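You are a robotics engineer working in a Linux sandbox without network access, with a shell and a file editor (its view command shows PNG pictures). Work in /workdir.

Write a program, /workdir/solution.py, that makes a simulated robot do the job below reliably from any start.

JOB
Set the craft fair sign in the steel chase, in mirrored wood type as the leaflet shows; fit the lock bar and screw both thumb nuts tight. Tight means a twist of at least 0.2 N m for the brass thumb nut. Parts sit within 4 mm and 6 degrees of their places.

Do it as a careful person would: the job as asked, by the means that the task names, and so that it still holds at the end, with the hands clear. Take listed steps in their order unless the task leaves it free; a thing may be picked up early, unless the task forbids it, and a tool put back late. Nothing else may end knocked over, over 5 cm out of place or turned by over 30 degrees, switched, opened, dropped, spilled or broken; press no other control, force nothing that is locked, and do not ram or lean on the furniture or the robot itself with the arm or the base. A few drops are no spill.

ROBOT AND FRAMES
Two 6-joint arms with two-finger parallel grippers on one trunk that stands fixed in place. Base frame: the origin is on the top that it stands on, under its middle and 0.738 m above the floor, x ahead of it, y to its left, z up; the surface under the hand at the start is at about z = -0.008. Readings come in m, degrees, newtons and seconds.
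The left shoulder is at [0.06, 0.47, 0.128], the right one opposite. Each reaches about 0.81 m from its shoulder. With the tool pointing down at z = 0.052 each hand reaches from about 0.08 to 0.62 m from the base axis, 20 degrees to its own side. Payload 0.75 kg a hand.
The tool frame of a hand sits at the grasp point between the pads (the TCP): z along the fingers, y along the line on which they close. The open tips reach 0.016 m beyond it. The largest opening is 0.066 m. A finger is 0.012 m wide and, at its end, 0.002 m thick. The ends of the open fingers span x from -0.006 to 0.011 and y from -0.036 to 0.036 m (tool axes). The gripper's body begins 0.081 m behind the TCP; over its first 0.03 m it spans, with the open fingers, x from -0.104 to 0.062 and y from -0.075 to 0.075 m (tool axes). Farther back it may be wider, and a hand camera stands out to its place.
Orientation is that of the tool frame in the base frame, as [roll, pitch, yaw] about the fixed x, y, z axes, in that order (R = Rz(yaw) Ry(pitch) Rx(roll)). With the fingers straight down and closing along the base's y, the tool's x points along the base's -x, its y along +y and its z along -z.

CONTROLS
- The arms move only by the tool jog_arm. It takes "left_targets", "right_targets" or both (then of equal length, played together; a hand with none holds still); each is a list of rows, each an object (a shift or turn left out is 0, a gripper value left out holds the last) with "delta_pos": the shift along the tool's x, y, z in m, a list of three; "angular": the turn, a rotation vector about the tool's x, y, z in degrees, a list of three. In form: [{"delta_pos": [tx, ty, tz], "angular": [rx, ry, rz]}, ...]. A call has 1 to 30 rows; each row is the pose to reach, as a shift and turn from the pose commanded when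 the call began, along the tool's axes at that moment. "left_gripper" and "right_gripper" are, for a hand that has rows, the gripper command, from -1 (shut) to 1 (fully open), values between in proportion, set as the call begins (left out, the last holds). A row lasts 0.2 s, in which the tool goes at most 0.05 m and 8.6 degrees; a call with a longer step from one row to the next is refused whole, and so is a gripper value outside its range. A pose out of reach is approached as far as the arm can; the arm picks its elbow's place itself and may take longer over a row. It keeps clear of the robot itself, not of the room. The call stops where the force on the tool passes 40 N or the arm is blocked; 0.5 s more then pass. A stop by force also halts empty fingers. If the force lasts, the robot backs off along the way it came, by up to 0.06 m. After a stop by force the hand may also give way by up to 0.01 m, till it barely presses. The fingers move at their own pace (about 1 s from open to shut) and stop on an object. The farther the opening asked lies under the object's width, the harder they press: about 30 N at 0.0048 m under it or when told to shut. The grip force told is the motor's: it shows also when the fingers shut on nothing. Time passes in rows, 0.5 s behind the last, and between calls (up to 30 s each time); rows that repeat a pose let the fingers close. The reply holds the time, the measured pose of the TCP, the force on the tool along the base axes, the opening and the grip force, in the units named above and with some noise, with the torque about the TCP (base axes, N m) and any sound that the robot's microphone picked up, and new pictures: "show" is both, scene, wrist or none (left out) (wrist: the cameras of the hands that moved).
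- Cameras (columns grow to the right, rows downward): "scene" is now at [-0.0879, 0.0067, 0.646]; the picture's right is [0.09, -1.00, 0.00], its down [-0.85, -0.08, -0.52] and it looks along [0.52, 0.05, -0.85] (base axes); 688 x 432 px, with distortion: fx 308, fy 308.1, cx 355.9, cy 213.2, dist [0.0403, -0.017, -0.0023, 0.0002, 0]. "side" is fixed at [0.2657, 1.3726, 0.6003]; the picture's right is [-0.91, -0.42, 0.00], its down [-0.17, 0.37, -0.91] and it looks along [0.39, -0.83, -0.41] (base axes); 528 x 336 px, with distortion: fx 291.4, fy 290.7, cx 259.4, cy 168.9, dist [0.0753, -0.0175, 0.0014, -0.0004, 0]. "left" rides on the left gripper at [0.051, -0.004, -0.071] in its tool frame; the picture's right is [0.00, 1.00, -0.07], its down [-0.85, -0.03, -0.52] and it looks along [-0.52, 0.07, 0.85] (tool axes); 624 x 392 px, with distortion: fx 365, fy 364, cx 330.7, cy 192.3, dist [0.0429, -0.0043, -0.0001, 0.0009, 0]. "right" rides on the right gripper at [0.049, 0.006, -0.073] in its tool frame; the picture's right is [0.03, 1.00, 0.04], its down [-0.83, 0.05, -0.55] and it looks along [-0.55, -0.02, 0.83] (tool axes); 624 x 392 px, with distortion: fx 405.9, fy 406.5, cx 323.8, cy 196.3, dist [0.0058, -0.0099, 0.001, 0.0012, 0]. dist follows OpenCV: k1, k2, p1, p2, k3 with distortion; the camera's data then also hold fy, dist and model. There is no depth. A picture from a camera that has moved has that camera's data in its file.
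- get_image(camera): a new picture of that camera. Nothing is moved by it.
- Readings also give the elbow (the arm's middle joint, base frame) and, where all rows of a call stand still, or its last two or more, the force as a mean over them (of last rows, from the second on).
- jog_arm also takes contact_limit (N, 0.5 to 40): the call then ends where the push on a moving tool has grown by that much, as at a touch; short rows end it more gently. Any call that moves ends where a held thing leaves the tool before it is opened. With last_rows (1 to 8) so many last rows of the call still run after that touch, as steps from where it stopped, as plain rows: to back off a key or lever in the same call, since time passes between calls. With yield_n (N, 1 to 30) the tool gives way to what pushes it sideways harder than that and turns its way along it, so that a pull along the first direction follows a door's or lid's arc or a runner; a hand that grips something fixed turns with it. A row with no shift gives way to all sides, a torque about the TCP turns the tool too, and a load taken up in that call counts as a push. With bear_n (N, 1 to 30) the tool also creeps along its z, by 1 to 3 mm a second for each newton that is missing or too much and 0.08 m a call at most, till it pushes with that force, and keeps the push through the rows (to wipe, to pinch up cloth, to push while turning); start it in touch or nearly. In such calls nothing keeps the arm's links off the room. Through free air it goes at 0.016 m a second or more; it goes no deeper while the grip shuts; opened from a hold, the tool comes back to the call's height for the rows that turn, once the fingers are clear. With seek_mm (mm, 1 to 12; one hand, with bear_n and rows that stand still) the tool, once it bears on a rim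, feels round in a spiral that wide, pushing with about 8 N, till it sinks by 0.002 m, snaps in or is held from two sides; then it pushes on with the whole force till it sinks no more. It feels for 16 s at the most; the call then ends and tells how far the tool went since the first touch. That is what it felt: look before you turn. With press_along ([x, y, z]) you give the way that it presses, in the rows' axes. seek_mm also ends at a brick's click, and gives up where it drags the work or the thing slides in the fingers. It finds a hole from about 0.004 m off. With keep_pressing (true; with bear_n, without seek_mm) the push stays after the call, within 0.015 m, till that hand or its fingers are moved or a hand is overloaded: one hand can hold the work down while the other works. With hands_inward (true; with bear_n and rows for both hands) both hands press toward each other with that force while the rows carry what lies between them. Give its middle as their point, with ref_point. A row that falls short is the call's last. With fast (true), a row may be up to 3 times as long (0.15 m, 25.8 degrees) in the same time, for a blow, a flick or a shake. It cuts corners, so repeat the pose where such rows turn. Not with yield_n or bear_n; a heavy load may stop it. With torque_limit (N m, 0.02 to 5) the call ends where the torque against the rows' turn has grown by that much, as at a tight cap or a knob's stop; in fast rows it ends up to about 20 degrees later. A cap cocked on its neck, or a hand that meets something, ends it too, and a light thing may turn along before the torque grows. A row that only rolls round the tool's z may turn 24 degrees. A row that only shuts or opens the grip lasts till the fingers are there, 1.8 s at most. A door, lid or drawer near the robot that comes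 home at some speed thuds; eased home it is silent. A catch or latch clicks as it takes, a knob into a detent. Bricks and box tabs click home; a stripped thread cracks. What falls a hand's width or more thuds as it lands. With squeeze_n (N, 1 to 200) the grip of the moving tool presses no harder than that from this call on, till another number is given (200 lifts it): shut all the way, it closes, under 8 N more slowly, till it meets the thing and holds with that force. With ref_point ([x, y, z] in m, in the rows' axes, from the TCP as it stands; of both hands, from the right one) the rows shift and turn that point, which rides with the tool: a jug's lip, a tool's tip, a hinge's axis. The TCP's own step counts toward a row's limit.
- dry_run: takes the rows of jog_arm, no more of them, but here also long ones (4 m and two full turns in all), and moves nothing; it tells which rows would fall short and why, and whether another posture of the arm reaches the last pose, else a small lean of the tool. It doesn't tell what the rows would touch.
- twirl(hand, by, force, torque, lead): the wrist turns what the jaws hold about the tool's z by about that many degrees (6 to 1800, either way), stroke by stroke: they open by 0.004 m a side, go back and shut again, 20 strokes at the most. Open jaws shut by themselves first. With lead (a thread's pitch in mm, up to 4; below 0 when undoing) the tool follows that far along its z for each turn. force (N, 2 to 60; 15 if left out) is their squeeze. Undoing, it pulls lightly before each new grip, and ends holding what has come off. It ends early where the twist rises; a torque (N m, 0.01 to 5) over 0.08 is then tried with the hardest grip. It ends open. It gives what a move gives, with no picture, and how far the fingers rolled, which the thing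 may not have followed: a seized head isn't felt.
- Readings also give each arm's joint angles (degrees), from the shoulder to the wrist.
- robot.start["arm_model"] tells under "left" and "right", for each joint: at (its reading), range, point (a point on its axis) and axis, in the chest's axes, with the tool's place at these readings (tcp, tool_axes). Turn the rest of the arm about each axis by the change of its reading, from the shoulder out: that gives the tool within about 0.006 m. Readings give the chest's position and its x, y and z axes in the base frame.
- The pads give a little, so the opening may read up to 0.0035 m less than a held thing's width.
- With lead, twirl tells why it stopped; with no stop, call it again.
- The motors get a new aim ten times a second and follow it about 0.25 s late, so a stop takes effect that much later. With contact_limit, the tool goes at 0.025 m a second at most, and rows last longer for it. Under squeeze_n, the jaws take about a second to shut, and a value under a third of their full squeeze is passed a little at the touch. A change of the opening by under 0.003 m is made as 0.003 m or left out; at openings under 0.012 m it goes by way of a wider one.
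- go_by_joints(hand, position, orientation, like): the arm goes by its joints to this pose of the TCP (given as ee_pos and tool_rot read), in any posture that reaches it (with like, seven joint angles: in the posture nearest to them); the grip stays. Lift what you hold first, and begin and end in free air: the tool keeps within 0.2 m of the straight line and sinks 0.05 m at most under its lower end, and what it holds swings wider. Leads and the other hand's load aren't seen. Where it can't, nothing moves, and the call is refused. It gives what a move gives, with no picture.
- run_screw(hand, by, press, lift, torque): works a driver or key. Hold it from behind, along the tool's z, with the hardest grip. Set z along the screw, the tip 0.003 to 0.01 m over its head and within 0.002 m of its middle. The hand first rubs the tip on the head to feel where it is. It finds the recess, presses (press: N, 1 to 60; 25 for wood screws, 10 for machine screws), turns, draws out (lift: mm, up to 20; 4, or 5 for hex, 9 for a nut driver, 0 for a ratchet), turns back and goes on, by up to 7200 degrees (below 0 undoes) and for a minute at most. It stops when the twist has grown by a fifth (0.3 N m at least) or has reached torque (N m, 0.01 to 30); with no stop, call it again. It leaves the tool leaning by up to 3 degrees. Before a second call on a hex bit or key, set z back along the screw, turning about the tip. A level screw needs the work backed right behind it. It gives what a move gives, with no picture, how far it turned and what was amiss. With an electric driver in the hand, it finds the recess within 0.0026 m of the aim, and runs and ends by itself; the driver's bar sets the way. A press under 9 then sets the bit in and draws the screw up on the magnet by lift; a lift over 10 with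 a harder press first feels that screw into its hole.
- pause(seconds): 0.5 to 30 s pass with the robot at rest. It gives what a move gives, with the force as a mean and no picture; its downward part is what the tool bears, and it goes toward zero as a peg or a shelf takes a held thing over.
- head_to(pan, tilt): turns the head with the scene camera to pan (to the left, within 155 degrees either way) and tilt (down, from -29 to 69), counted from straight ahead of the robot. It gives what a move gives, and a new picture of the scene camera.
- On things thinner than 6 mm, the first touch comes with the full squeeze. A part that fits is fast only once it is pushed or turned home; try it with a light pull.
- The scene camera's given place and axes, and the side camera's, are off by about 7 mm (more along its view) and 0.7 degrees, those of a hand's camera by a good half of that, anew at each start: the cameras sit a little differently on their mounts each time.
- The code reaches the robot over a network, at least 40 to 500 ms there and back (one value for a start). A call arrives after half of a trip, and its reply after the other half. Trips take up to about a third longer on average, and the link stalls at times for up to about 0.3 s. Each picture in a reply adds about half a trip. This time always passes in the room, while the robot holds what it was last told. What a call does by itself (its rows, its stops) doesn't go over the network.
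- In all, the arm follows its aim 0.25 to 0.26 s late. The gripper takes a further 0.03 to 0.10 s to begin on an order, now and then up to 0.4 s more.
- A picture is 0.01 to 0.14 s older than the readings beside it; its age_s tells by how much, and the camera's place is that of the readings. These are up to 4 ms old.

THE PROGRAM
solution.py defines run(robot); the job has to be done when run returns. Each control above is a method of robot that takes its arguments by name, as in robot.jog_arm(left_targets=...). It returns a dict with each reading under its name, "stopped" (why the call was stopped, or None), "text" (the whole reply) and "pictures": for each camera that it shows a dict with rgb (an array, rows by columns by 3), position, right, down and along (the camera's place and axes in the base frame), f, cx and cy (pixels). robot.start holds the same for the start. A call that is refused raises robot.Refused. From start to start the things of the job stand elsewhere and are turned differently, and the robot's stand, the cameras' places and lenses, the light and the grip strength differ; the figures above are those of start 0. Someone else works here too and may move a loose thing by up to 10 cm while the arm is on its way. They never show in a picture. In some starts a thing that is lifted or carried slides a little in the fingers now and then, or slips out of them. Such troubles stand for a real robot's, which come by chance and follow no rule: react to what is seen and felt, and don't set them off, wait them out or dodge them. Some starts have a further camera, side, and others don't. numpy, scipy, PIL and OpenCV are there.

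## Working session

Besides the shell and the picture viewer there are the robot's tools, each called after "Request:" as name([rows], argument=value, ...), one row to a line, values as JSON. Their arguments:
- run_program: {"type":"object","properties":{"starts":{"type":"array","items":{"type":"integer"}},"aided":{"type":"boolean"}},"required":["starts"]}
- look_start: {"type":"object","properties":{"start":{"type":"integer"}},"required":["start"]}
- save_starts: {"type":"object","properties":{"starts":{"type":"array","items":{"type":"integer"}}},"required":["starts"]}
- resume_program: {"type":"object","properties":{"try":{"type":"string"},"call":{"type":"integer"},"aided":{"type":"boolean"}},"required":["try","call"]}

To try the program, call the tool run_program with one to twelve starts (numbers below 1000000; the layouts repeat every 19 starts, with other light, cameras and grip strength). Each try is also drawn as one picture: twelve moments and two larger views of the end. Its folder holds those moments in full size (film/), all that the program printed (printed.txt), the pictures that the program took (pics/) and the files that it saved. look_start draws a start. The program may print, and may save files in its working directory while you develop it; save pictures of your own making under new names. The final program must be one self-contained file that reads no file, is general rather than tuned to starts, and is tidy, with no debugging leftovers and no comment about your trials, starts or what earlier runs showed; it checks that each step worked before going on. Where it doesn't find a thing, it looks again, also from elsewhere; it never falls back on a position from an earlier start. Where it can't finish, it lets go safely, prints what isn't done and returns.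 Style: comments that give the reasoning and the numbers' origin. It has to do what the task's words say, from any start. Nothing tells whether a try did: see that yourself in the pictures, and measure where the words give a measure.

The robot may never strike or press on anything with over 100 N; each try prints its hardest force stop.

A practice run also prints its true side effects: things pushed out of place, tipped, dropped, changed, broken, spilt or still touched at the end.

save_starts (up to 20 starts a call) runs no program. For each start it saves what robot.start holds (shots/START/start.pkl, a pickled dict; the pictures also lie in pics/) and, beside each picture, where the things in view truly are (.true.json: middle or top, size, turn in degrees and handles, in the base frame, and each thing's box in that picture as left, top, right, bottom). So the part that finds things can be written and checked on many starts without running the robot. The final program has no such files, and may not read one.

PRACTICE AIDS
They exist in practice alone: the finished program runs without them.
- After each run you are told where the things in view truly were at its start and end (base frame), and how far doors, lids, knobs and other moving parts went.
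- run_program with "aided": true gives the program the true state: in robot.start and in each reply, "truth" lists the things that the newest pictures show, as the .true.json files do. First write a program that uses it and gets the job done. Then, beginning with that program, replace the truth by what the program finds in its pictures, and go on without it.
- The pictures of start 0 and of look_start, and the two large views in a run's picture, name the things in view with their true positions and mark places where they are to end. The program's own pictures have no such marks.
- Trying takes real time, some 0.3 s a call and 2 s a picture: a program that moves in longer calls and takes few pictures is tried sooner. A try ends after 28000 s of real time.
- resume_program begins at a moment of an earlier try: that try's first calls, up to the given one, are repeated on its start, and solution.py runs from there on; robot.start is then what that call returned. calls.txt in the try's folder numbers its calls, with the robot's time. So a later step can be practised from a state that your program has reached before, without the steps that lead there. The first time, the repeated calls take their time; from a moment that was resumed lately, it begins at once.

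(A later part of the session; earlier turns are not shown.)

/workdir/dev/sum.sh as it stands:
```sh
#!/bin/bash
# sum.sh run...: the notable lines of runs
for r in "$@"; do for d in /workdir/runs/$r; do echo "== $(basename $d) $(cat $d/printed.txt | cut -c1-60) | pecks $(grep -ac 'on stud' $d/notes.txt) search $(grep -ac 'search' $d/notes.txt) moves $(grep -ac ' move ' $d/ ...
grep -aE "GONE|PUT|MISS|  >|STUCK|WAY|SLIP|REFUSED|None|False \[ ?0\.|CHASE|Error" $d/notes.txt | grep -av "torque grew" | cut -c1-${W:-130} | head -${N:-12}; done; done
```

Request:
run_program(starts=[38000,38001,38002,38003,38004,38005,38006,38007,38010,38012,38015,38016])

```text
start 38000: the program ran to its end; ended at 2867 s after 1100 calls; force stops 0; side effects: ts type8 is still touched; picture: runs/039_start38000/film.png
truly, at the start (base frame, m): steel type chase middle [0.293, 0.107, 0.019], turned -95.0 degrees; letter r block middle [0.242, -0.282, 0.014], turned -111.0 degrees; letter i block middle [0.227, 0.447, 0.014], turned 150.0 degrees; letter a block middle [0.252, 0.326, 0.014], turned 113.0 degrees; letter f block middle [0.289, 0.484, 0.014], turned -124.0 degrees; flower block middle [0.127, -0.255, 0.002], turned -179.0 degrees; letter t block middle [0.463, 0.319, 0.014], turned -149.0 degrees; letter f block middle [0.302, -0.243, 0.014], turned 4.0 degrees; letter a block middle [0.29, -0.303, 0.014], turned 163.0 degrees; letter r block middle [0.157, -0.16, 0.014], turned 175.0 degrees; letter c block middle [0.285, 0.404, 0.014], turned 121.0 degrees; lock bar middle [0.205, 0.084, 0.009], turned 88.0 degrees; brass thumb nut middle [0.452, 0.265, 0.011], turned -48.0 degrees; brass thumb nut middle [0.44, -0.063, 0.011], turned 66.0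 degrees; purple t-shirt middle [0.282, -0.485, 0.024], its own corners (two of the hem, then the upper outer ends) [[0.194, -0.489, -0.007], [0.269, -0.479, -0.007], [0.323, -0.587, -0.007], [0.227, -0.407, -0.007]], the middle of its top edge [0.368, -0.516, -0.007], 21% lying open; blue work board middle [0.339, 0.077, -0.002], turned -93.0 degrees
truly, at the end (base frame, m): steel type chase middle [0.294, 0.106, 0.019], turned -95.0 degrees; letter r block middle [0.242, -0.282, 0.014], turned -111.0 degrees; letter i block middle [0.227, 0.447, 0.014], turned 150.0 degrees; letter a block middle [0.253, 0.325, 0.014], turned 113.0 degrees; letter f block middle [0.289, 0.483, 0.014], turned -124.0 degrees; flower block middle [0.127, -0.255, 0.002], turned -179.0 degrees; letter t block middle [0.464, 0.318, 0.014], turned -149.0 degrees; letter f block middle [0.303, -0.243, 0.014], turned 4.0 degrees; letter a block middle [0.291, -0.304, 0.014], turned 163.0 degrees; letter r block middle [0.385, 0.224, 0.063], turned -94.0 degrees; letter c block middle [0.286, 0.404, 0.014], turned 121.0 degrees; lock bar middle [0.205, 0.084, 0.009], turned 88.0 degrees; brass thumb nut middle [0.453, 0.265, 0.011], turned -48.0 degrees; brass thumb nut middle [0.441, -0.063, 0.011], turned 66.0 degrees; blue work board middle [0.34, 0.076, -0.002], turned -93.0 degrees; purple t-shirt middle [0.282, -0.485, 0.024], its own corners (two of the hem, then the upper outer ends) [[0.194, -0.489, -0.007], [0.269, -0.479, -0.007], [0.323, -0.587, -0.007], [0.227, -0.407, -0.007]], the middle of its top edge [0.368, -0.516, -0.007], 21% lying open
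call limit

start 38001: the program ran to its end; ended at 1631 s after 609 calls; force stops 0; side effects: none; picture: runs/039_start38001/film.png
truly, at the start (base frame, m): steel type chase middle [0.307, 0.083, 0.018], turned -91.0 degrees; letter r block middle [0.375, -0.123, 0.014], turned -23.0 degrees; letter i block middle [0.199, 0.376, 0.014], turned 68.0 degrees; letter a block middle [0.196, -0.189, 0.014], turned 30.0 degrees; letter f block middle [0.353, 0.392, 0.014], turned 100.0 degrees; flower block middle [0.422, -0.247, 0.014], turned -135.0 degrees; letter t block middle [0.318, 0.327, 0.014], turned 100.0 degrees; letter f block middle [0.366, -0.201, 0.014], turned 6.0 degrees; letter a block middle [0.127, 0.273, 0.002], turned -29.0 degrees; letter r block middle [0.299, 0.371, 0.014], turned 75.0 degrees; letter c block middle [0.297, -0.323, 0.014], turned -74.0 degrees; lock bar middle [0.21, 0.091, 0.008], turned 92.0 degrees; brass thumb nut middle [0.46, 0.127, 0.01], turned 13.0 degrees; brass thumb nut middle [0.387, 0.131, 0.01], turned 48.0 degrees; blue work board middle [0.351, 0.082, -0.003], turned -91.0 degrees; typesetting leaflet middle [0.655, 0.097, 0.124], turned -92.0 degrees
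truly, at the end (base frame, m): steel type chase middle [0.307, 0.083, 0.018], turned -91.0 degrees; letter r block middle [0.31, 0.001, 0.023], turned -91.0 degrees; letter i block middle [0.312, 0.17, 0.023], turned -91.0 degrees; letter a block middle [0.31, 0.028, 0.023], turned -91.0 degrees; letter f block middle [0.311, 0.126, 0.023], turned -91.0 degrees; flower block middle [0.311, 0.101, 0.023], turned -91.0 degrees; letter t block middle [0.311, 0.074, 0.023], turned -91.0 degrees; letter f block middle [0.31, 0.052, 0.023], turned -91.0 degrees; letter a block middle [0.312, 0.15, 0.023], turned -91.0 degrees; letter r block middle [0.312, 0.19, 0.023], turned -91.0 degrees; letter c block middle [0.309, -0.025, 0.023], turned -91.0 degrees; lock bar middle [0.284, 0.084, 0.018], turned 89.0 degrees; brass thumb nut middle [0.285, 0.242, 0.031], turned -177.0 degrees; purple t-shirt middle [0.318, -0.481, 0.023], its own corners (two of the hem, then the upper outer ends) [[0.23, -0.489, -0.008], [0.305, -0.476, -0.008], [0.363, -0.581, -0.008], [0.259, -0.406, -0.008]], the middle of its top edge [0.405, -0.508, -0.007], 21% lying open; blue work board middle [0.351, 0.082, -0.003], turned -91.0 degrees
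The sign is set, the lock bar is on and both thumb nuts are tight.

start 38002: the program ran to its end; ended at 2018 s after 697 calls; force stops 0; side effects: none; picture: runs/039_start38002/film.png
truly, at the start (base frame, m): steel type chase middle [0.316, 0.048, 0.027], turned -86.0 degrees; letter r block middle [0.223, 0.291, 0.022], turned -33.0 degrees; letter i block middle [0.175, 0.337, 0.017], turned -91.0 degrees; letter a block middle [0.276, -0.209, 0.022], turned -179.0 degrees; letter f block middle [0.275, 0.284, 0.022], turned 58.0 degrees; flower block middle [0.303, -0.314, 0.022], turned 146.0 degrees; letter t block middle [0.354, 0.435, 0.022], turned 56.0 degrees; letter f block middle [0.41, -0.268, 0.022], turned -6.0 degrees; letter a block middle [0.392, -0.207, 0.022], turned 164.0 degrees; letter r block middle [0.166, -0.031, 0.01], turned 174.0 degrees; letter c block middle [0.275, 0.408, 0.022], turned -108.0 degrees; lock bar middle [0.22, 0.055, 0.017], turned -91.0 degrees; brass thumb nut middle [0.43, -0.002, 0.019], turned 78.0 degrees; brass thumb nut middle [0.443, 0.034, 0.019], turned -40.0 degrees; blue work board middle [0.355, 0.062, 0.005], turned -90.0 degrees; typesetting leaflet middle [0.667, 0.029, 0.132], turned -90.0 degrees
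truly, at the end (base frame, m): steel type chase middle [0.316, 0.049, 0.027], turned -86.0 degrees; letter r block middle [0.313, 0.159, 0.032], turned -86.0 degrees; letter i block middle [0.314, 0.139, 0.032], turned 94.0 degrees; letter a block middle [0.316, 0.118, 0.032], turned -86.0 degrees; letter f block middle [0.317, 0.094, 0.032], turned -86.0 degrees; flower block middle [0.319, 0.067, 0.032], turned -86.0 degrees; letter t block middle [0.321, 0.04, 0.032], turned -86.0 degrees; letter f block middle [0.322, 0.018, 0.032], turned -86.0 degrees; letter a block middle [0.324, -0.007, 0.032], turned -86.0 degrees; letter r block middle [0.326, -0.034, 0.032], turned -86.0 degrees; letter c block middle [0.328, -0.061, 0.032], turned -86.0 degrees; lock bar middle [0.292, 0.048, 0.027], turned -86.0 degrees; brass thumb nut middle [0.303, -0.116, 0.04], turned 26.0 degrees; purple t-shirt middle [0.343, -0.482, 0.032], its own corners (two of the hem, then the upper outer ends) [[0.256, -0.492, 0.001], [0.33, -0.477, 0.001], [0.391, -0.58, 0.0], [0.283, -0.408, 0.0]], the middle of its top edge [0.431, -0.506, 0.001], 21% lying open; blue work board middle [0.356, 0.062, 0.005], turned -90.0 degrees
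The sign is set, the lock bar is on and both thumb nuts are tight.

start 38003: the program ran to its end; ended at 1225 s after 529 calls; force stops 0; side effects: none; picture: runs/039_start38003/film.png
truly, at the start (base frame, m): steel type chase middle [0.295, 0.097, 0.026], turned -90.0 degrees; letter r block middle [0.205, 0.397, 0.021], turned 74.0 degrees; letter i block middle [0.223, 0.443, 0.021], turned -157.0 degrees; letter a block middle [0.331, -0.151, 0.021], turned -171.0 degrees; letter f block middle [0.455, 0.318, 0.021], turned -165.0 degrees; flower block middle [0.332, -0.33, 0.021], turned -66.0 degrees; letter t block middle [0.271, -0.299, 0.021], turned 109.0 degrees; letter f block middle [0.193, 0.299, 0.021], turned -128.0 degrees; letter a block middle [0.318, 0.496, 0.021], turned -80.0 degrees; letter r block middle [0.268, -0.176, 0.021], turned -91.0 degrees; letter c block middle [0.318, -0.254, 0.021], turned 1.0 degrees; lock bar middle [0.2, 0.038, 0.016], turned 90.0 degrees; brass thumb nut middle [0.456, 0.171, 0.018], turned -130.0 degrees; brass thumb nut middle [0.476, 0.007, 0.018], turned 148.0 degrees; blue work board middle [0.339, 0.096, 0.004], turned -90.0 degrees; typesetting leaflet middle [0.652, 0.115, 0.131], turned -93.0 degrees
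truly, at the end (base frame, m): steel type chase middle [0.295, 0.096, 0.026], turned -91.0 degrees; letter r block middle [0.301, 0.206, 0.031], turned -91.0 degrees; letter i block middle [0.3, 0.186, 0.031], turned -91.0 degrees; letter a block middle [0.3, 0.165, 0.031], turned -91.0 degrees; letter f block middle [0.299, 0.065, 0.031], turned -91.0 degrees; flower block middle [0.3, 0.114, 0.031], turned 89.0 degrees; letter t block middle [0.299, 0.087, 0.031], turned -91.0 degrees; letter f block middle [0.3, 0.14, 0.031], turned -91.0 degrees; letter a block middle [0.299, 0.041, 0.031], turned -91.0 degrees; letter r block middle [0.299, 0.013, 0.031], turned -91.0 degrees; letter c block middle [0.298, -0.012, 0.031], turned -91.0 degrees; lock bar middle [0.271, 0.096, 0.025], turned 89.0 degrees; brass thumb nut middle [0.272, 0.26, 0.039], turned -75.0 degrees; brass thumb nut middle [0.269, -0.067, 0.039], turned -4.0 degrees; purple t-shirt middle [0.308, -0.468, 0.031], its own corners (two of the hem, then the upper outer ends) [[0.221, -0.476, 0.0], [0.295, -0.462, 0.0], [0.354, -0.567, -0.001], [0.25, -0.392, -0.001]], the middle of its top edge [0.396, -0.494, 0.0], 21% lying open; blue work board middle [0.339, 0.096, 0.004], turned -90.0 degrees
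The sign is set, the lock bar is on and both thumb nuts are tight.

start 38004: the program ran to its end; ended at 1366 s after 530 calls; force stops 0; side effects: none; picture: runs/039_start38004/film.png
truly, at the start (base frame, m): steel type chase middle [0.317, 0.069, 0.018], turned -91.0 degrees; letter r block middle [0.304, 0.354, 0.014], turned -48.0 degrees; letter i block middle [0.23, 0.475, 0.014], turned -144.0 degrees; letter a block middle [0.302, -0.167, 0.014], turned -71.0 degrees; letter f block middle [0.397, 0.376, 0.014], turned -174.0 degrees; flower block middle [0.399, -0.156, 0.014], turned -19.0 degrees; letter t block middle [0.236, 0.283, 0.014], turned -80.0 degrees; letter f block middle [0.28, -0.258, 0.014], turned 0.0 degrees; letter a block middle [0.297, 0.47, 0.014], turned -75.0 degrees; letter r block middle [0.377, -0.255, 0.014], turned 78.0 degrees; letter c block middle [0.325, -0.322, 0.014], turned 92.0 degrees; lock bar middle [0.218, -0.019, 0.008], turned -91.0 degrees; brass thumb nut middle [0.501, 0.189, 0.01], turned 70.0 degrees; brass thumb nut middle [0.46, 0.021, 0.01], turned 100.0 degrees; blue work board middle [0.361, 0.068, -0.003], turned -91.0 degrees; typesetting leaflet middle [0.66, 0.023, 0.123], turned -92.0 degrees
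truly, at the end (base frame, m): steel type chase middle [0.317, 0.069, 0.018], turned -91.0 degrees; letter r block middle [0.323, 0.179, 0.023], turned -91.0 degrees; letter i block middle [0.323, 0.159, 0.023], turned -91.0 degrees; letter a block middle [0.323, 0.138, 0.023], turned -91.0 degrees; letter f block middle [0.322, 0.113, 0.023], turned -91.0 degrees; flower block middle [0.322, 0.087, 0.023], turned -91.0 degrees; letter t block middle [0.321, 0.06, 0.023], turned -91.0 degrees; letter f block middle [0.32, 0.038, 0.023], turned -91.0 degrees; letter a block middle [0.32, 0.013, 0.023], turned -91.0 degrees; letter r block middle [0.32, -0.014, 0.023], turned -91.0 degrees; letter c block middle [0.319, -0.04, 0.023], turned -91.0 degrees; lock bar middle [0.293, 0.069, 0.018], turned -91.0 degrees; brass thumb nut middle [0.296, 0.233, 0.031], turned -122.0 degrees; brass thumb nut middle [0.29, -0.094, 0.031], turned -55.0 degrees; purple t-shirt middle [0.324, -0.496, 0.023], its own corners (two of the hem, then the upper outer ends) [[0.237, -0.502, -0.008], [0.311, -0.49, -0.008], [0.369, -0.595, -0.008], [0.266, -0.419, -0.008]], the middle of its top edge [0.411, -0.523, -0.008], 21% lying open; blue work board middle [0.361, 0.068, -0.003], turned -91.0 degrees
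The sign is set, the lock bar is on and both thumb nuts are tight.

start 38005: the program ran to its end; ended at 1436 s after 637 calls; force stops 0; side effects: none; picture: runs/039_start38005/film.png
truly, at the start (base frame, m): steel type chase middle [0.323, 0.083, 0.027], turned 86.0 degrees; letter r block middle [0.397, -0.177, 0.022], turned 127.0 degrees; letter i block middle [0.317, 0.313, 0.022], turned -90.0 degrees; letter a block middle [0.236, -0.125, 0.022], turned -151.0 degrees; letter f block middle [0.39, 0.424, 0.022], turned -37.0 degrees; flower block middle [0.213, -0.238, 0.022], turned 177.0 degrees; letter t block middle [0.26, 0.478, 0.022], turned 13.0 degrees; letter f block middle [0.319, -0.325, 0.022], turned -58.0 degrees; letter a block middle [0.395, -0.282, 0.022], turned 8.0 degrees; letter r block middle [0.359, 0.499, 0.022], turned -109.0 degrees; letter c block middle [0.199, 0.306, 0.01], turned -150.0 degrees; lock bar middle [0.246, 0.106, 0.017], turned 88.0 degrees; brass thumb nut middle [0.433, -0.08, 0.019], turned 168.0 degrees; brass thumb nut middle [0.453, 0.129, 0.019], turned -14.0 degrees; purple t-shirt middle [0.324, -0.474, 0.031], its own corners (two of the hem, then the upper outer ends) [[0.236, -0.479, 0.0], [0.311, -0.469, 0.0], [0.366, -0.575, 0.0], [0.268, -0.397, 0.0]], the middle of its top edge [0.41, -0.504, 0.0], 21% lying open; blue work board middle [0.381, 0.1, 0.005], turned -93.0 degrees
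truly, at the end (base frame, m): steel type chase middle [0.323, 0.083, 0.027], turned 86.0 degrees; letter r block middle [0.311, -0.031, 0.032], turned 86.0 degrees; letter i block middle [0.313, -0.008, 0.032], turned -94.0 degrees; letter a block middle [0.314, 0.014, 0.032], turned 86.0 degrees; letter f block middle [0.321, 0.117, 0.032], turned 86.0 degrees; flower block middle [0.318, 0.066, 0.032], turned -94.0 degrees; letter t block middle [0.32, 0.095, 0.032], turned 86.0 degrees; letter f block middle [0.316, 0.039, 0.032], turned 86.0 degrees; letter a block middle [0.323, 0.143, 0.032], turned 86.0 degrees; letter r block middle [0.325, 0.172, 0.032], turned 86.0 degrees; letter c block middle [0.326, 0.198, 0.032], turned 86.0 degrees; lock bar middle [0.348, 0.081, 0.026], turned 86.0 degrees; brass thumb nut middle [0.337, -0.088, 0.04], turned 54.0 degrees; brass thumb nut middle [0.36, 0.251, 0.04], turned -59.0 degrees; purple t-shirt middle [0.324, -0.474, 0.031], its own corners (two of the hem, then the upper outer ends) [[0.236, -0.479, 0.0], [0.311, -0.469, 0.0], [0.366, -0.575, 0.0], [0.268, -0.397, 0.0]], the middle of its top edge [0.41, -0.504, 0.0], 21% lying open; blue work board middle [0.381, 0.1, 0.005], turned -93.0 degrees
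The sign is set, the lock bar is on and both thumb nuts are tight.

start 38006: the program ran to its end; ended at 1988 s after 664 calls; force stops 0; side effects: none; picture: runs/039_start38006/film.png
truly, at the start (base frame, m): steel type chase middle [0.329, 0.096, 0.027], turned -93.0 degrees; letter r block middle [0.295, -0.231, 0.022], turned 12.0 degrees; letter i block middle [0.197, 0.501, 0.022], turned 80.0 degrees; letter a block middle [0.241, -0.319, 0.022], turned 53.0 degrees; letter f block middle [0.361, 0.499, 0.022], turned -91.0 degrees; flower block middle [0.348, -0.228, 0.022], turned 149.0 degrees; letter t block middle [0.189, 0.306, 0.022], turned -36.0 degrees; letter f block middle [0.314, 0.468, 0.022], turned 82.0 degrees; letter a block middle [0.251, 0.412, 0.022], turned -145.0 degrees; letter r block middle [0.163, -0.202, 0.012], turned -126.0 degrees; letter c block middle [0.378, -0.295, 0.022], turned 44.0 degrees; lock bar middle [0.226, 0.097, 0.017], turned 93.0 degrees; brass thumb nut middle [0.436, -0.073, 0.019], turned -91.0 degrees; brass thumb nut middle [0.463, 0.095, 0.019], turned 165.0 degrees; blue work board middle [0.361, 0.101, 0.005], turned -88.0 degrees; purple t-shirt middle [0.352, -0.464, 0.031], its own corners (two of the hem, then the upper outer ends) [[0.265, -0.475, 0.0], [0.339, -0.459, 0.0], [0.402, -0.561, 0.0], [0.291, -0.39, 0.0]], the middle of its top edge [0.441, -0.487, 0.001], 21% lying open
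truly, at the end (base frame, m): steel type chase middle [0.329, 0.097, 0.027], turned -93.0 degrees; letter r block middle [0.339, 0.206, 0.032], turned -93.0 degrees; letter i block middle [0.338, 0.186, 0.032], turned -93.0 degrees; letter a block middle [0.33, 0.041, 0.032], turned -93.0 degrees; letter f block middle [0.331, 0.066, 0.032], turned -93.0 degrees; flower block middle [0.334, 0.115, 0.032], turned 87.0 degrees; letter t block middle [0.332, 0.088, 0.032], turned -93.0 degrees; letter f block middle [0.335, 0.141, 0.032], turned -93.0 degrees; letter a block middle [0.337, 0.165, 0.032], turned -93.0 degrees; letter r block middle [0.328, 0.013, 0.032], turned -93.0 degrees; letter c block middle [0.327, -0.012, 0.032], turned -93.0 degrees; lock bar middle [0.304, 0.098, 0.026], turned 87.0 degrees; brass thumb nut middle [0.295, -0.065, 0.039], turned 22.0 degrees; brass thumb nut middle [0.313, 0.261, 0.039], turned 132.0 degrees; purple t-shirt middle [0.352, -0.464, 0.031], its own corners (two of the hem, then the upper outer ends) [[0.265, -0.475, 0.0], [0.339, -0.459, 0.0], [0.402, -0.561, 0.0], [0.291, -0.39, 0.0]], the middle of its top edge [0.441, -0.487, 0.001], 21% lying open; blue work board middle [0.361, 0.101, 0.005], turned -88.0 degrees
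The sign is set, the lock bar is on and both thumb nuts are tight.

start 38007: the program ran to its end; ended at 1528 s after 597 calls; force stops 0; side effects: none; picture: runs/039_start38007/film.png
truly, at the start (base frame, m): steel type chase middle [0.295, 0.036, 0.022], turned -92.0 degrees; letter r block middle [0.292, -0.238, 0.017], turned -112.0 degrees; letter i block middle [0.298, 0.421, 0.017], turned 105.0 degrees; letter a block middle [0.401, -0.216, 0.017], turned -112.0 degrees; letter f block middle [0.41, 0.352, 0.017], turned -82.0 degrees; flower block middle [0.259, 0.447, 0.017], turned -69.0 degrees; letter t block middle [0.225, 0.383, 0.017], turned 46.0 degrees; letter f block middle [0.154, -0.06, 0.011], turned -91.0 degrees; letter a block middle [0.29, -0.356, 0.017], turned -85.0 degrees; letter r block middle [0.361, -0.326, 0.017], turned -106.0 degrees; letter c block middle [0.298, 0.301, 0.017], turned 88.0 degrees; lock bar middle [0.213, 0.041, 0.011], turned 92.0 degrees; brass thumb nut middle [0.416, -0.084, 0.013], turned 40.0 degrees; brass thumb nut middle [0.466, 0.125, 0.013], turned -126.0 degrees; blue work board middle [0.339, 0.035, 0.0], turned -92.0 degrees; typesetting leaflet middle [0.636, 0.024, 0.126], turned -92.0 degrees
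truly, at the end (base frame, m): steel type chase middle [0.295, 0.037, 0.022], turned -92.0 degrees; letter r block middle [0.302, 0.148, 0.026], turned -92.0 degrees; letter i block middle [0.302, 0.128, 0.026], turned 88.0 degrees; letter a block middle [0.301, 0.107, 0.026], turned -92.0 degrees; letter f block middle [0.298, 0.006, 0.026], turned -92.0 degrees; flower block middle [0.299, 0.055, 0.026], turned -92.0 degrees; letter t block middle [0.299, 0.028, 0.026], turned -92.0 degrees; letter f block middle [0.3, 0.082, 0.026], turned -92.0 degrees; letter a block middle [0.297, -0.019, 0.026], turned -92.0 degrees; letter r block middle [0.296, -0.047, 0.026], turned -92.0 degrees; letter c block middle [0.295, -0.075, 0.026], turned -92.0 degrees; lock bar middle [0.27, 0.038, 0.021], turned 88.0 degrees; brass thumb nut middle [0.265, -0.128, 0.034], turned -175.0 degrees; brass thumb nut middle [0.275, 0.203, 0.034], turned -145.0 degrees; purple t-shirt middle [0.297, -0.503, 0.026], its own corners (two of the hem, then the upper outer ends) [[0.21, -0.509, -0.005], [0.284, -0.497, -0.005], [0.34, -0.604, -0.005], [0.24, -0.426, -0.005]], the middle of its top edge [0.384, -0.532, -0.005], 21% lying open
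The sign is set, the lock bar is on and both thumb nuts are tight.

start 38010: the program ran to its end; ended at 1491 s after 617 calls; force stops 0; side effects: none; picture: runs/039_start38010/film.png
truly, at the start (base frame, m): steel type chase middle [0.324, 0.176, 0.024], turned -94.0 degrees; letter r block middle [0.352, -0.18, 0.019], turned 86.0 degrees; letter i block middle [0.215, 0.567, 0.019], turned -150.0 degrees; letter a block middle [0.399, -0.202, 0.019], turned 158.0 degrees; letter f block middle [0.329, 0.547, 0.019], turned -79.0 degrees; flower block middle [0.327, -0.284, 0.015], turned 16.0 degrees; letter t block middle [0.234, -0.255, 0.019], turned -76.0 degrees; letter f block middle [0.271, 0.425, 0.019], turned -174.0 degrees; letter a block middle [0.213, 0.495, 0.019], turned 1.0 degrees; letter r block middle [0.308, -0.09, 0.019], turned 33.0 degrees; letter c block middle [0.207, 0.43, 0.019], turned 87.0 degrees; lock bar middle [0.175, 0.155, 0.006], turned -90.0 degrees; brass thumb nut middle [0.504, 0.108, 0.015], turned -137.0 degrees; brass thumb nut middle [0.46, -0.031, 0.015], turned -68.0 degrees; blue work board middle [0.367, 0.158, 0.001], turned -90.0 degrees; purple t-shirt middle [0.341, -0.406, 0.028], its own corners (two of the hem, then the upper outer ends) [[0.254, -0.415, -0.004], [0.328, -0.401, -0.003], [0.387, -0.505, -0.004], [0.282, -0.331, -0.004]], the middle of its top edge [0.429, -0.432, -0.003], 21% lying open
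truly, at the end (base frame, m): steel type chase middle [0.324, 0.176, 0.024], turned -94.0 degrees; letter r block middle [0.322, 0.089, 0.029], turned -94.0 degrees; letter i block middle [0.335, 0.27, 0.029], turned -94.0 degrees; letter a block middle [0.324, 0.118, 0.029], turned -94.0 degrees; letter f block middle [0.326, 0.144, 0.029], turned -94.0 degrees; flower block middle [0.33, 0.195, 0.029], turned 86.0 degrees; letter t block middle [0.328, 0.167, 0.029], turned -94.0 degrees; letter f block middle [0.332, 0.222, 0.029], turned -94.0 degrees; letter a block middle [0.334, 0.248, 0.029], turned -94.0 degrees; letter r block middle [0.336, 0.291, 0.029], turned -94.0 degrees; letter c block middle [0.321, 0.061, 0.029], turned -94.0 degrees; lock bar middle [0.298, 0.178, 0.023], turned 86.0 degrees; brass thumb nut middle [0.31, 0.349, 0.037], turned -58.0 degrees; brass thumb nut middle [0.287, 0.007, 0.037], turned -63.0 degrees; purple t-shirt middle [0.341, -0.406, 0.027], its own corners (two of the hem, then the upper outer ends) [[0.254, -0.415, -0.004], [0.328, -0.401, -0.003], [0.387, -0.505, -0.004], [0.282, -0.331, -0.004]], the middle of its top edge [0.429, -0.431, -0.003], 21% lying open; blue work board middle [0.367, 0.158, 0.001], turned -90.0 degrees
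The sign is set, the lock bar is on and both thumb nuts are tight.

start 38012: the program ran to its end; ended at 1424 s after 586 calls; force stops 0; side effects: none; picture: runs/039_start38012/film.png
truly, at the start (base frame, m): steel type chase middle [0.321, 0.029, 0.025], turned -93.0 degrees; letter r block middle [0.384, -0.285, 0.021], turned 126.0 degrees; letter i block middle [0.292, 0.392, 0.021], turned 136.0 degrees; letter a block middle [0.146, -0.143, 0.012], turned 59.0 degrees; letter f block middle [0.363, 0.422, 0.021], turned -171.0 degrees; flower block middle [0.324, -0.239, 0.021], turned 5.0 degrees; letter t block middle [0.195, 0.321, 0.021], turned 133.0 degrees; letter f block middle [0.236, -0.276, 0.021], turned -111.0 degrees; letter a block middle [0.156, 0.257, 0.009], turned -70.0 degrees; letter r block middle [0.215, -0.319, 0.021], turned 145.0 degrees; letter c block middle [0.299, 0.297, 0.021], turned 175.0 degrees; lock bar middle [0.232, 0.047, 0.015], turned 94.0 degrees; brass thumb nut middle [0.467, -0.058, 0.017], turned 144.0 degrees; brass thumb nut middle [0.452, 0.07, 0.017], turned 51.0 degrees; blue work board middle [0.353, 0.05, 0.004], turned -92.0 degrees; typesetting leaflet middle [0.648, 0.042, 0.13], turned -91.0 degrees
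truly, at the end (base frame, m): steel type chase middle [0.321, 0.029, 0.025], turned -93.0 degrees; letter r block middle [0.33, 0.138, 0.03], turned -93.0 degrees; letter i block middle [0.329, 0.118, 0.03], turned 87.0 degrees; letter a block middle [0.323, -0.027, 0.03], turned -93.0 degrees; letter f block middle [0.327, 0.073, 0.03], turned -93.0 degrees; flower block middle [0.326, 0.047, 0.03], turned 87.0 degrees; letter t block middle [0.325, 0.02, 0.03], turned -93.0 degrees; letter f block middle [0.324, -0.002, 0.03], turned -93.0 degrees; letter a block middle [0.328, 0.097, 0.03], turned -93.0 degrees; letter r block middle [0.321, -0.054, 0.03], turned -93.0 degrees; letter c block middle [0.32, -0.081, 0.03], turned -93.0 degrees; lock bar middle [0.297, 0.03, 0.025], turned 87.0 degrees; brass thumb nut middle [0.289, -0.132, 0.038], turned -167.0 degrees; brass thumb nut middle [0.304, 0.192, 0.038], turned 61.0 degrees; purple t-shirt middle [0.308, -0.513, 0.03], its own corners (two of the hem, then the upper outer ends) [[0.221, -0.519, -0.001], [0.295, -0.508, -0.001], [0.351, -0.614, -0.001], [0.251, -0.437, -0.001]], the middle of its top edge [0.395, -0.542, 0.0], 21% lying open; blue work board middle [0.353, 0.05, 0.004], turned -92.0 degrees
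The sign is set, the lock bar is on and both thumb nuts are tight.

start 38015: the program ran to its end; ended at 1730 s after 686 calls; force stops 0; side effects: none; picture: runs/039_start38015/film.png
truly, at the start (base frame, m): steel type chase middle [0.327, 0.199, 0.026], turned -89.0 degrees; letter r block middle [0.178, -0.186, 0.01], turned 105.0 degrees; letter i block middle [0.183, 0.595, 0.016], turned -61.0 degrees; letter a block middle [0.274, 0.579, 0.022], turned -46.0 degrees; letter f block middle [0.331, 0.458, 0.022], turned 157.0 degrees; flower block middle [0.376, -0.034, 0.022], turned -146.0 degrees; letter t block middle [0.366, 0.59, 0.022], turned 95.0 degrees; letter f block middle [0.368, -0.204, 0.022], turned 24.0 degrees; letter a block middle [0.227, 0.516, 0.022], turned 9.0 degrees; letter r block middle [0.283, -0.256, 0.012], turned 39.0 degrees; letter c block middle [0.334, -0.136, 0.022], turned -86.0 degrees; lock bar middle [0.236, 0.198, 0.016], turned 92.0 degrees; brass thumb nut middle [0.509, 0.36, 0.018], turned 115.0 degrees; brass thumb nut middle [0.477, 0.235, 0.018], turned -116.0 degrees; purple t-shirt middle [0.352, -0.365, 0.031], its own corners (two of the hem, then the upper outer ends) [[0.265, -0.375, 0.0], [0.339, -0.36, 0.0], [0.4, -0.463, 0.0], [0.292, -0.291, 0.0]], the middle of its top edge [0.441, -0.389, 0.0], 21% lying open; blue work board middle [0.371, 0.2, 0.005], turned -89.0 degrees
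truly, at the end (base frame, m): steel type chase middle [0.326, 0.199, 0.026], turned -89.0 degrees; letter r block middle [0.329, 0.31, 0.031], turned -89.0 degrees; letter i block middle [0.33, 0.29, 0.031], turned 91.0 degrees; letter a block middle [0.331, 0.144, 0.031], turned -89.0 degrees; letter f block middle [0.33, 0.244, 0.031], turned -89.0 degrees; flower block middle [0.33, 0.218, 0.031], turned -89.0 degrees; letter t block middle [0.331, 0.19, 0.031], turned -89.0 degrees; letter f block middle [0.331, 0.169, 0.031], turned -89.0 degrees; letter a block middle [0.33, 0.269, 0.031], turned -89.0 degrees; letter r block middle [0.332, 0.116, 0.031], turned -89.0 degrees; letter c block middle [0.332, 0.09, 0.031], turned -89.0 degrees; lock bar middle [0.301, 0.199, 0.026], turned 91.0 degrees; brass thumb nut middle [0.3, 0.363, 0.039], turned -160.0 degrees; brass thumb nut middle [0.304, 0.035, 0.039], turned 159.0 degrees; purple t-shirt middle [0.352, -0.365, 0.031], its own corners (two of the hem, then the upper outer ends) [[0.265, -0.375, 0.0], [0.339, -0.36, 0.0], [0.4, -0.463, 0.0], [0.292, -0.291, 0.0]], the middle of its top edge [0.441, -0.389, 0.0], 21% lying open; blue work board middle [0.371, 0.2, 0.005], turned -89.0 degrees
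The sign is set, the lock bar is on and both thumb nuts are tight.

start 38016: the program ran to its end; ended at 1524 s after 631 calls; force stops 0; side effects: none; picture: runs/039_start38016/film.png
truly, at the start (base frame, m): steel type chase middle [0.322, 0.145, 0.027], turned -95.0 degrees; letter r block middle [0.285, 0.362, 0.023], turned 115.0 degrees; letter i block middle [0.22, 0.422, 0.023], turned -34.0 degrees; letter a block middle [0.272, -0.164, 0.023], turned 160.0 degrees; letter f block middle [0.435, 0.456, 0.023], turned 110.0 degrees; flower block middle [0.39, -0.131, 0.023], turned 72.0 degrees; letter t block middle [0.273, -0.237, 0.023], turned -118.0 degrees; letter f block middle [0.35, -0.248, 0.023], turned -121.0 degrees; letter a block middle [0.339, 0.532, 0.023], turned 38.0 degrees; letter r block middle [0.154, -0.065, 0.013], turned -133.0 degrees; letter c block middle [0.226, 0.512, 0.023], turned 147.0 degrees; lock bar middle [0.231, 0.136, 0.017], turned 85.0 degrees; brass thumb nut middle [0.427, 0.184, 0.019], turned 76.0 degrees; brass thumb nut middle [0.456, -0.023, 0.019], turned -151.0 degrees; blue work board middle [0.353, 0.144, 0.006], turned -92.0 degrees; typesetting leaflet middle [0.669, 0.167, 0.132], turned -94.0 degrees
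truly, at the end (base frame, m): steel type chase middle [0.322, 0.145, 0.027], turned -95.0 degrees; letter r block middle [0.335, 0.251, 0.032], turned -95.0 degrees; letter i block middle [0.333, 0.232, 0.032], turned 85.0 degrees; letter a block middle [0.321, 0.091, 0.032], turned -95.0 degrees; letter f block middle [0.329, 0.188, 0.032], turned -95.0 degrees; flower block middle [0.327, 0.162, 0.032], turned 85.0 degrees; letter t block middle [0.325, 0.136, 0.032], turned -95.0 degrees; letter f block middle [0.323, 0.115, 0.032], turned -95.0 degrees; letter a block middle [0.331, 0.212, 0.032], turned -95.0 degrees; letter r block middle [0.319, 0.064, 0.032], turned -95.0 degrees; letter c block middle [0.316, 0.037, 0.032], turned -95.0 degrees; lock bar middle [0.298, 0.147, 0.027], turned 85.0 degrees; brass thumb nut middle [0.311, 0.306, 0.04], turned -171.0 degrees; brass thumb nut middle [0.284, -0.011, 0.04], turned 10.0 degrees; purple t-shirt middle [0.31, -0.419, 0.032], its own corners (two of the hem, then the upper outer ends) [[0.222, -0.425, 0.001], [0.297, -0.413, 0.001], [0.353, -0.519, 0.001], [0.253, -0.342, 0.001]], the middle of its top edge [0.397, -0.447, 0.002], 21% lying open; blue work board middle [0.353, 0.144, 0.006], turned -92.0 degrees
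The sign is set, the lock bar is on and both thumb nuts are tight.
```

```bash
cd /workdir && N=8 dev/sum.sh '039_*' | sed 's/The sign is set.*are  //' | cut -c1-150; grep -ah "bar felt" runs/039_*/notes.txt | awk '{printf "%s ", $5}'; echo; grep -ah "bar colour" runs/039_*/notes.txt | awk '{printf "%.2f/%s ", $4-$5, $6}'; echo
```

```text
== 039_start38000 call limit | pecks 0 search 59 moves 61 strokes 0 | 
67   PUT AWAY [32.599999999999994]
84   PUT AWAY [32.599999999999994]
101   PUT AWAY [32.599999999999994]
118   PUT AWAY [32.599999999999994]
136   PUT AWAY [32.599999999999994]
153   PUT AWAY [32.599999999999994]
170   PUT AWAY [32.599999999999994]
187   PUT AWAY [32.599999999999994]
== 039_start38001 | pecks 4 search 0 moves 18 strokes 16 | / 0.21 0.18 0.26 0.22 0.10 0.06 0.18 0.17 0.33 0.36 0.41 0.31 0.43 / / 0.12 0.00 0.14 0.18 
== 039_start38002 | pecks 3 search 1 moves 19 strokes 18 | / / 0.11 0.25 0.30 0.39 0.35 0.24 0.09 0.13 0.18 0.29 0.32 0.35 0.25 0.01 0.17 0.25 0.34 0.
47   GONE
== 039_start38003 | pecks 3 search 0 moves 15 strokes 14 | / 0.20 0.25 0.35 0.37 0.42 / / 0.17 0.32 0.34 0.29 0.30 0.18 0.16 0.14 0.06 0.13 0.27 0.33 
== 039_start38004 | pecks 3 search 0 moves 14 strokes 18 | / 0.06 0.04 0.20 0.31 0.37 0.46 / / 0.23 0.34 0.33 0.38 0.38 0.45 
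== 039_start38005 | pecks 3 search 0 moves 23 strokes 16 | / 0.29 0.35 0.44 / 0.30 0.27 0.28 0.25 0.26 0.22 0.15 0.15 0.06 0.14 0.34 0.09 0.02 0.12 0.
== 039_start38006 | pecks 3 search 13 moves 21 strokes 18 | / 0.01 0.15 0.07 0.22 0.30 0.36 0.42 / 0.24 0.27 0.20 0.20 0.26 0.13 0.18 0.16 0.09 -0.02 
286   placed False [ 0.45  2.74 -4.29 14.37 -2.37 -0.  ]
293   MISSED
297   GONE
== 039_start38007 | pecks 3 search 0 moves 15 strokes 18 | / 0.10 0.11 0.09 -0.08 0.09 0.14 0.14 0.18 0.25 0.37 0.39 0.44 / -0.02 0.06 0.13 0.23 0.27 
== 039_start38010 | pecks 3 search 2 moves 19 strokes 16 | / 0.23 0.32 0.37 0.50 / / 0.24 0.32 0.40 0.35 0.51 
72   placed False [0. 0. 0. 0. 0. 0.]
159   placed False [0. 0. 0. 0. 0. 0.]
== 039_start38012 | pecks 3 search 7 moves 20 strokes 14 | / 0.29 0.41 0.39 0.36 0.38 0.21 0.28 0.42 / / 0.01 0.08 0.28 0.38 0.38 0.41 0.42 
105   GONE
215   placed False [ 0.3   0.05 -4.75 -2.15 13.36  0.  ]
== 039_start38015 | pecks 3 search 11 moves 19 strokes 14 | / 0.18 0.09 0.10 0.04 -0.08 0.08 0.16 0.26 0.26 0.21 0.19 0.29 0.16 0.26 0.23 0.28 0.30 0.
165   GONE
263   placed False [ 0.01  0.02 -1.48 -3.33  1.34  0.  ]
== 039_start38016 | pecks 3 search 6 moves 24 strokes 14 | / 0.17 0.23 0.36 0.37 0.43 / / 0.14 0.06 0.07 0.19 0.22 0.24 0.26 0.27 0.33 0.34 0.36 0.46 
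270   placed False [ 0.37  2.63 -3.2  14.17 -1.98 -0.  ]
0.49 0.35 -0.23 0.38 0.14 0.17 0.19 0.07 0.64 0.76 0.47 0.60 0.11 0.22 0.24 0.73 0.30 0.58 -0.13 0.12 0.61 0.64 
-1.23/1.00 -1.30/1.00 -1.64/1.00 -1.35/1.00 -1.19/1.00 -1.04/1.00 -1.27/1.00 -1.16/1.00 -1.22/1.00 -1.49/1.00 -1.51/1.00 -1.67/1.00 -1.25/1.00 -1.23/1.00 -1.25/1.00 -1.20/1.00 -1.16/1.00 -1.31/1.00 -0.89/1.00 -1.21/1.00 -1.10/1.00 -0.98/1.00 
```

```bash
cd /workdir && ls && wc -l src/* && awk '$1>=30 && $1<=105' runs/039_start38000/notes.txt | cut -c1-220
```

```text
build.sh
dev
exp
lay.py
mont.py
pics
runs
shots
solution.py
src
start0
v
    21 src/00_header.py
    92 src/10_geometry.py
    75 src/20_kinematics.py
   177 src/30_view.py
   201 src/40_locate.py
   276 src/50_parts.py
   369 src/55_find.py
   199 src/60_arm.py
   222 src/65_bench.py
   144 src/70_shop.py
   336 src/72_handle.py
   151 src/75_type.py
   130 src/80_bar.py
   160 src/85_nuts.py
    52 src/90_run.py
  2605 total
42 mount [ 2.63 -4.63 -4.4  -0.17  0.17  0.47] 1.00 0.07
42 survey 0.99 CAIFTFRA*F 2 1
44 search [-178. -358.    0.]
44 move letter R [-169. -247.   11.] 0 right False [ 37. -74.   0.] tilt 0 0
48   down [ 0.62 -0.04  0.09]
49   shut -1.0 [ 0.24 -0.45 -0.85] 27.3
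52   held [-0.32  0.34 -0.71 -0.8  -0.5  -0.16] 0.89
56   placed True [-1.44  0.89 -0.   -0.   -0.   -0.24]
56 move letter R [ 35. -73.  11.] 0 left True [-39. 147.   9.] tilt 0 0
61   down [ 0.08  0.21 -0.72]
62   shut -1.0 [-0.25  0.59 -0.81] 28.1
65   held [-0.18 -0.27 -0.7   0.92 -0.61  0.28] 0.84
65   chase [ 0.05 -0.    0.02] 0.64 49
67   low [-2.43 -5.2   9.19]
67   PUT AWAY [32.599999999999994]
74 search [ 38. 152.   0.]
74 move letter R [ 36. 149.  11.] 0 left True [-39. 147.   9.] tilt 0 0
78   down [-0.11  0.15  0.42]
79   shut -1.0 [-0.32  0.24  0.22] 27.6
82   held [ 0.57 -0.31 -0.18  1.09 -0.73  0.52] 0.81
82   chase [ 0.04 -0.    0.04] 0.61 47
84   low [-2.09 -5.21  8.65]
84   PUT AWAY [32.599999999999994]
91 search [ 38. 154.   0.]
91 move letter R [ 37. 150.  11.] 0 left True [-39. 147.   9.] tilt 0 0
95   down [-0.22  0.49 -0.6 ]
96   shut -1.0 [-0.01  0.4  -0.5 ] 28.1
99   held [ 0.26 -0.28 -0.25  0.97 -0.79  0.52] 0.83
99   chase [ 0.04 -0.01  0.01] 0.62 49
101   low [-2.59 -5.48  8.98]
101   PUT AWAY [32.599999999999994]
```

```bash
cd /workdir && cat src/75*
```

```text
# ------------------------------------------------------------------------------------------------
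# Setting the type
# ------------------------------------------------------------------------------------------------

# A block is taken by its ends, with the fingertips this high up it: in the chase they are then
# 3.4 mm above the rail.
SETTING_GRIP = 13
# A hand stops up to 2 mm off its aim. So a block comes down this far from the rail and from its
# neighbour, and is then pushed as far beyond them; the arm gives by a mm for each newton.
PLAY = 3.5


def setting_move(bench, arms, block, index):
    """The best way to take a block straight to its place in the line, if there is one."""
    if block.lean > 8:
        return None
    moves = []
    for arm, flip, tilt, way in itertools.product(arms, (1, -1), SMALL_TILTS, block.shape.ways):
        tool = tool_at(block.point((SETTING_GRIP + abs(tilt) / 20) * Z), flip * block.pose[:3, 1], tilt)
        moves.append(Move(arm, block, tool, block.scale * BLOCK_LENGTH, bench.place(index) @ turn(Z, way), bench.chase))
    if bench.block_in(index) is block:
        moves = [move for move in moves if apart(block.pose, move.target)[1] < 90]
    # With the camera over the free end of the line, the block shows better.
    moves.sort(key=lambda move: move.cost + (move.there()[:3, 0] @ bench.chase.pose[:3, 1] > 0))
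    line = bench.line
    return next((move for move in moves
                 if move.possible(bench, move.tool, line) and move.possible(bench, move.there(), line)), None)


def over_place(bench, move, *offset):
    """The tool's pose for the block at an offset in the chase's axes, the fingers clear of the rail."""
    tips = carry(move.there(), hand_points(round(move.width))[0])[:, 2].min()
    return move.there(bench.chase.pose[:3, :3] @ offset + max(0, bench.scale * RAIL_TOP + 1.5 - tips - offset[2]) * Z)


def lower_block(shop, move, index):
    """Lowers the held block into the chase; False if it comes down on something."""
    arm, bench = move.arm, shop.bench
    pose = functools.partial(over_place, bench, move)
    neighbour = bench.block_in(index - 1) if index else None
    along = -PLAY + (min(0, bench.off_place(neighbour, index - 1)[1]) if neighbour else 0)
    arm.glide(pose(-PLAY, along, BLOCK_TOP + 5))
    shop.rig.settle({arm: pose(-PLAY, along, BLOCK_TOP + 5)}, 1.2, 3, 3)
    if index == len(LINE) - 1:
        # The last gap has under 3 mm of play. Still above the end block, the block presses the
        # line together, and then slides down along its neighbour. An arm gives way round its
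        # shoulder: the left one would drag the line 2 mm off the rail, so it aims that much nearer.
        height = RAIL_TOP - PLATE_TOP + 3.5
        arm.glide(pose(-PLAY, along, height), pose(2 * (arm.side > 0) - PLAY, PLAY, height), pace=2.5)
        along = 0.5
    arm.glide(pose(-PLAY, along, 2), pace=3)
    note('  low', move.error @ bench.chase.pose[:3, :3])  #DEV
    return move.holds and gap(pose(-PLAY, along, 2), arm.pose)[2] < 3.5


def push_home(shop, move, index):
    """Slides the held block against its neighbour, then against the rail, and sets it down."""
    pose = functools.partial(over_place, shop.bench, move)
    # Pressed together, the line creeps off the rail, so that is done only to close a gap.
    along = 1 if index < len(LINE) - 1 else -1.3
    closing = [pose(-1, PLAY, 1.5)] if along > 0 and move.error @ move.chase.pose[:3, 1] < -2 else []
    move.arm.glide(*closing, pose(PLAY, along, 1.5), pose(PLAY, along, -0.5), pace=2.5)
    note('  home', move.error @ shop.bench.chase.pose[:3, :3], shop.rig.reply[move.arm.name + '_ft_force'])  #DEV


def snug(bench, index):
    """Whether a place has its block, with no corner in the way of the bar, which has 1.3 mm to spare."""
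    block = bench.block_in(index)
    if not block:
        return False
    toward_rail, along, _, degrees = bench.off_place(block, index)
    return abs(toward_rail) + block.shape.width / 2 * degrees * DEGREE < 1.1 and along > -3.5 and degrees < 3


def in_the_way(bench, block, index):
    """What lies where a block has to come down, if anything does."""
    landing = replace(block, pose=moved(bench.place(index), bench.chase.pose[:3, :3] @ (-PLAY, -PLAY, 0)))
    others = (part for part in bench.parts if part not in (bench.chase, block, *bench.line[:index]))
    return next((part for part in others if part.distance(landing.body(6)).min() < 1), None)


def check_place(shop, index, views):
    """Measures the block in a place of the line. If the views don't show it there, it gets a look of its own."""
    bench = shop.bench
    if not bench.note_in_line(index, views) and (view := look_at_place(shop, index)):
        if not bench.note_in_line(index, [view]) and (block := bench.block_in(index)):
            bench.recheck(block, view)


def look_at_place(shop, index):
    arm = shop.look_at(shop.bench.chase.point(slot(index) + BLOCK_TOP * Z), 190)
    return arm and arm.look()


def set_block(shop, index):
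    """Takes the next step toward having a place of the line filled."""
    bench = shop.bench
    shape, place = BLOCKS[LINE[index]], bench.place(index)[:3, 3]

    def loose(_views=()):
        line = bench.line
        return [block for block in bench.of(shape) if block not in line]

    block = standing = bench.block_in(index)
    if not standing:
        # Of two like letters, a dropped one has to be found first: it may lie in the way.
        shop.search(lambda views: len(bench.of(shape)) >= LINE.count(shape.sign) and loose(), shop.last_spot)
        if not loose():
            raise Stuck(f"the {shape.name} was not found")
        block = min(loose(), key=lambda block: norm(block.middle - place))
        if obstacle := in_the_way(bench, block, index):
            note('IN THE WAY', obstacle.shape.name)  #DEV
            obstacle = look_closer(shop, obstacle)
            move = obstacle and approach(shop, obstacle, lambda: staging_move(shop, obstacle, place, lambda *_: True))
            if move:
                stage(shop, move)
            return
    block = look_closer(shop, block)
    move = block and fetch(shop, block, place, lambda on, part: setting_move(on, shop.arms, part, index))
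    if move and (bench.block_in(index) is block or bring(shop, move) and lower_block(shop, move, index)):
        push_home(shop, move, index)
        view = release(shop, move)
        for near, neighbour in enumerate(bench.line):
            if near == index or index - 2 <= near < index and neighbour and readings(neighbour, [view]):
                check_place(shop, near, [view])
        note('  off', index, *[bench.off_place(b, k) for k, b in enumerate(bench.line) if b and index - 2 <= k <= index])  #DEV


def inspect_line(shop):
    """Measures the chase and each block of the line once more; later work may have pushed them."""
    bench = shop.bench
    views = list(filter(None, [look_at_place(shop, index) for index in (1, 4, 8)]))
    bench.refind_chase(views)
    for index in range(len(LINE)):
        check_place(shop, index, views)
    note('inspected', *[b and bench.off_place(b, k) for k, b in enumerate(bench.line)])  #DEV


def set_line(shop):
    inspected = False
    for _ in range(60):
        index = next((index for index in range(len(LINE)) if not snug(shop.bench, index)), None)
        if index is not None:
            set_block(shop, index)
            put_away(shop)
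        elif inspected:
            return
        else:
            inspect_line(shop)
        inspected = index is None
    raise Stuck("the type would not go into the chase")
```

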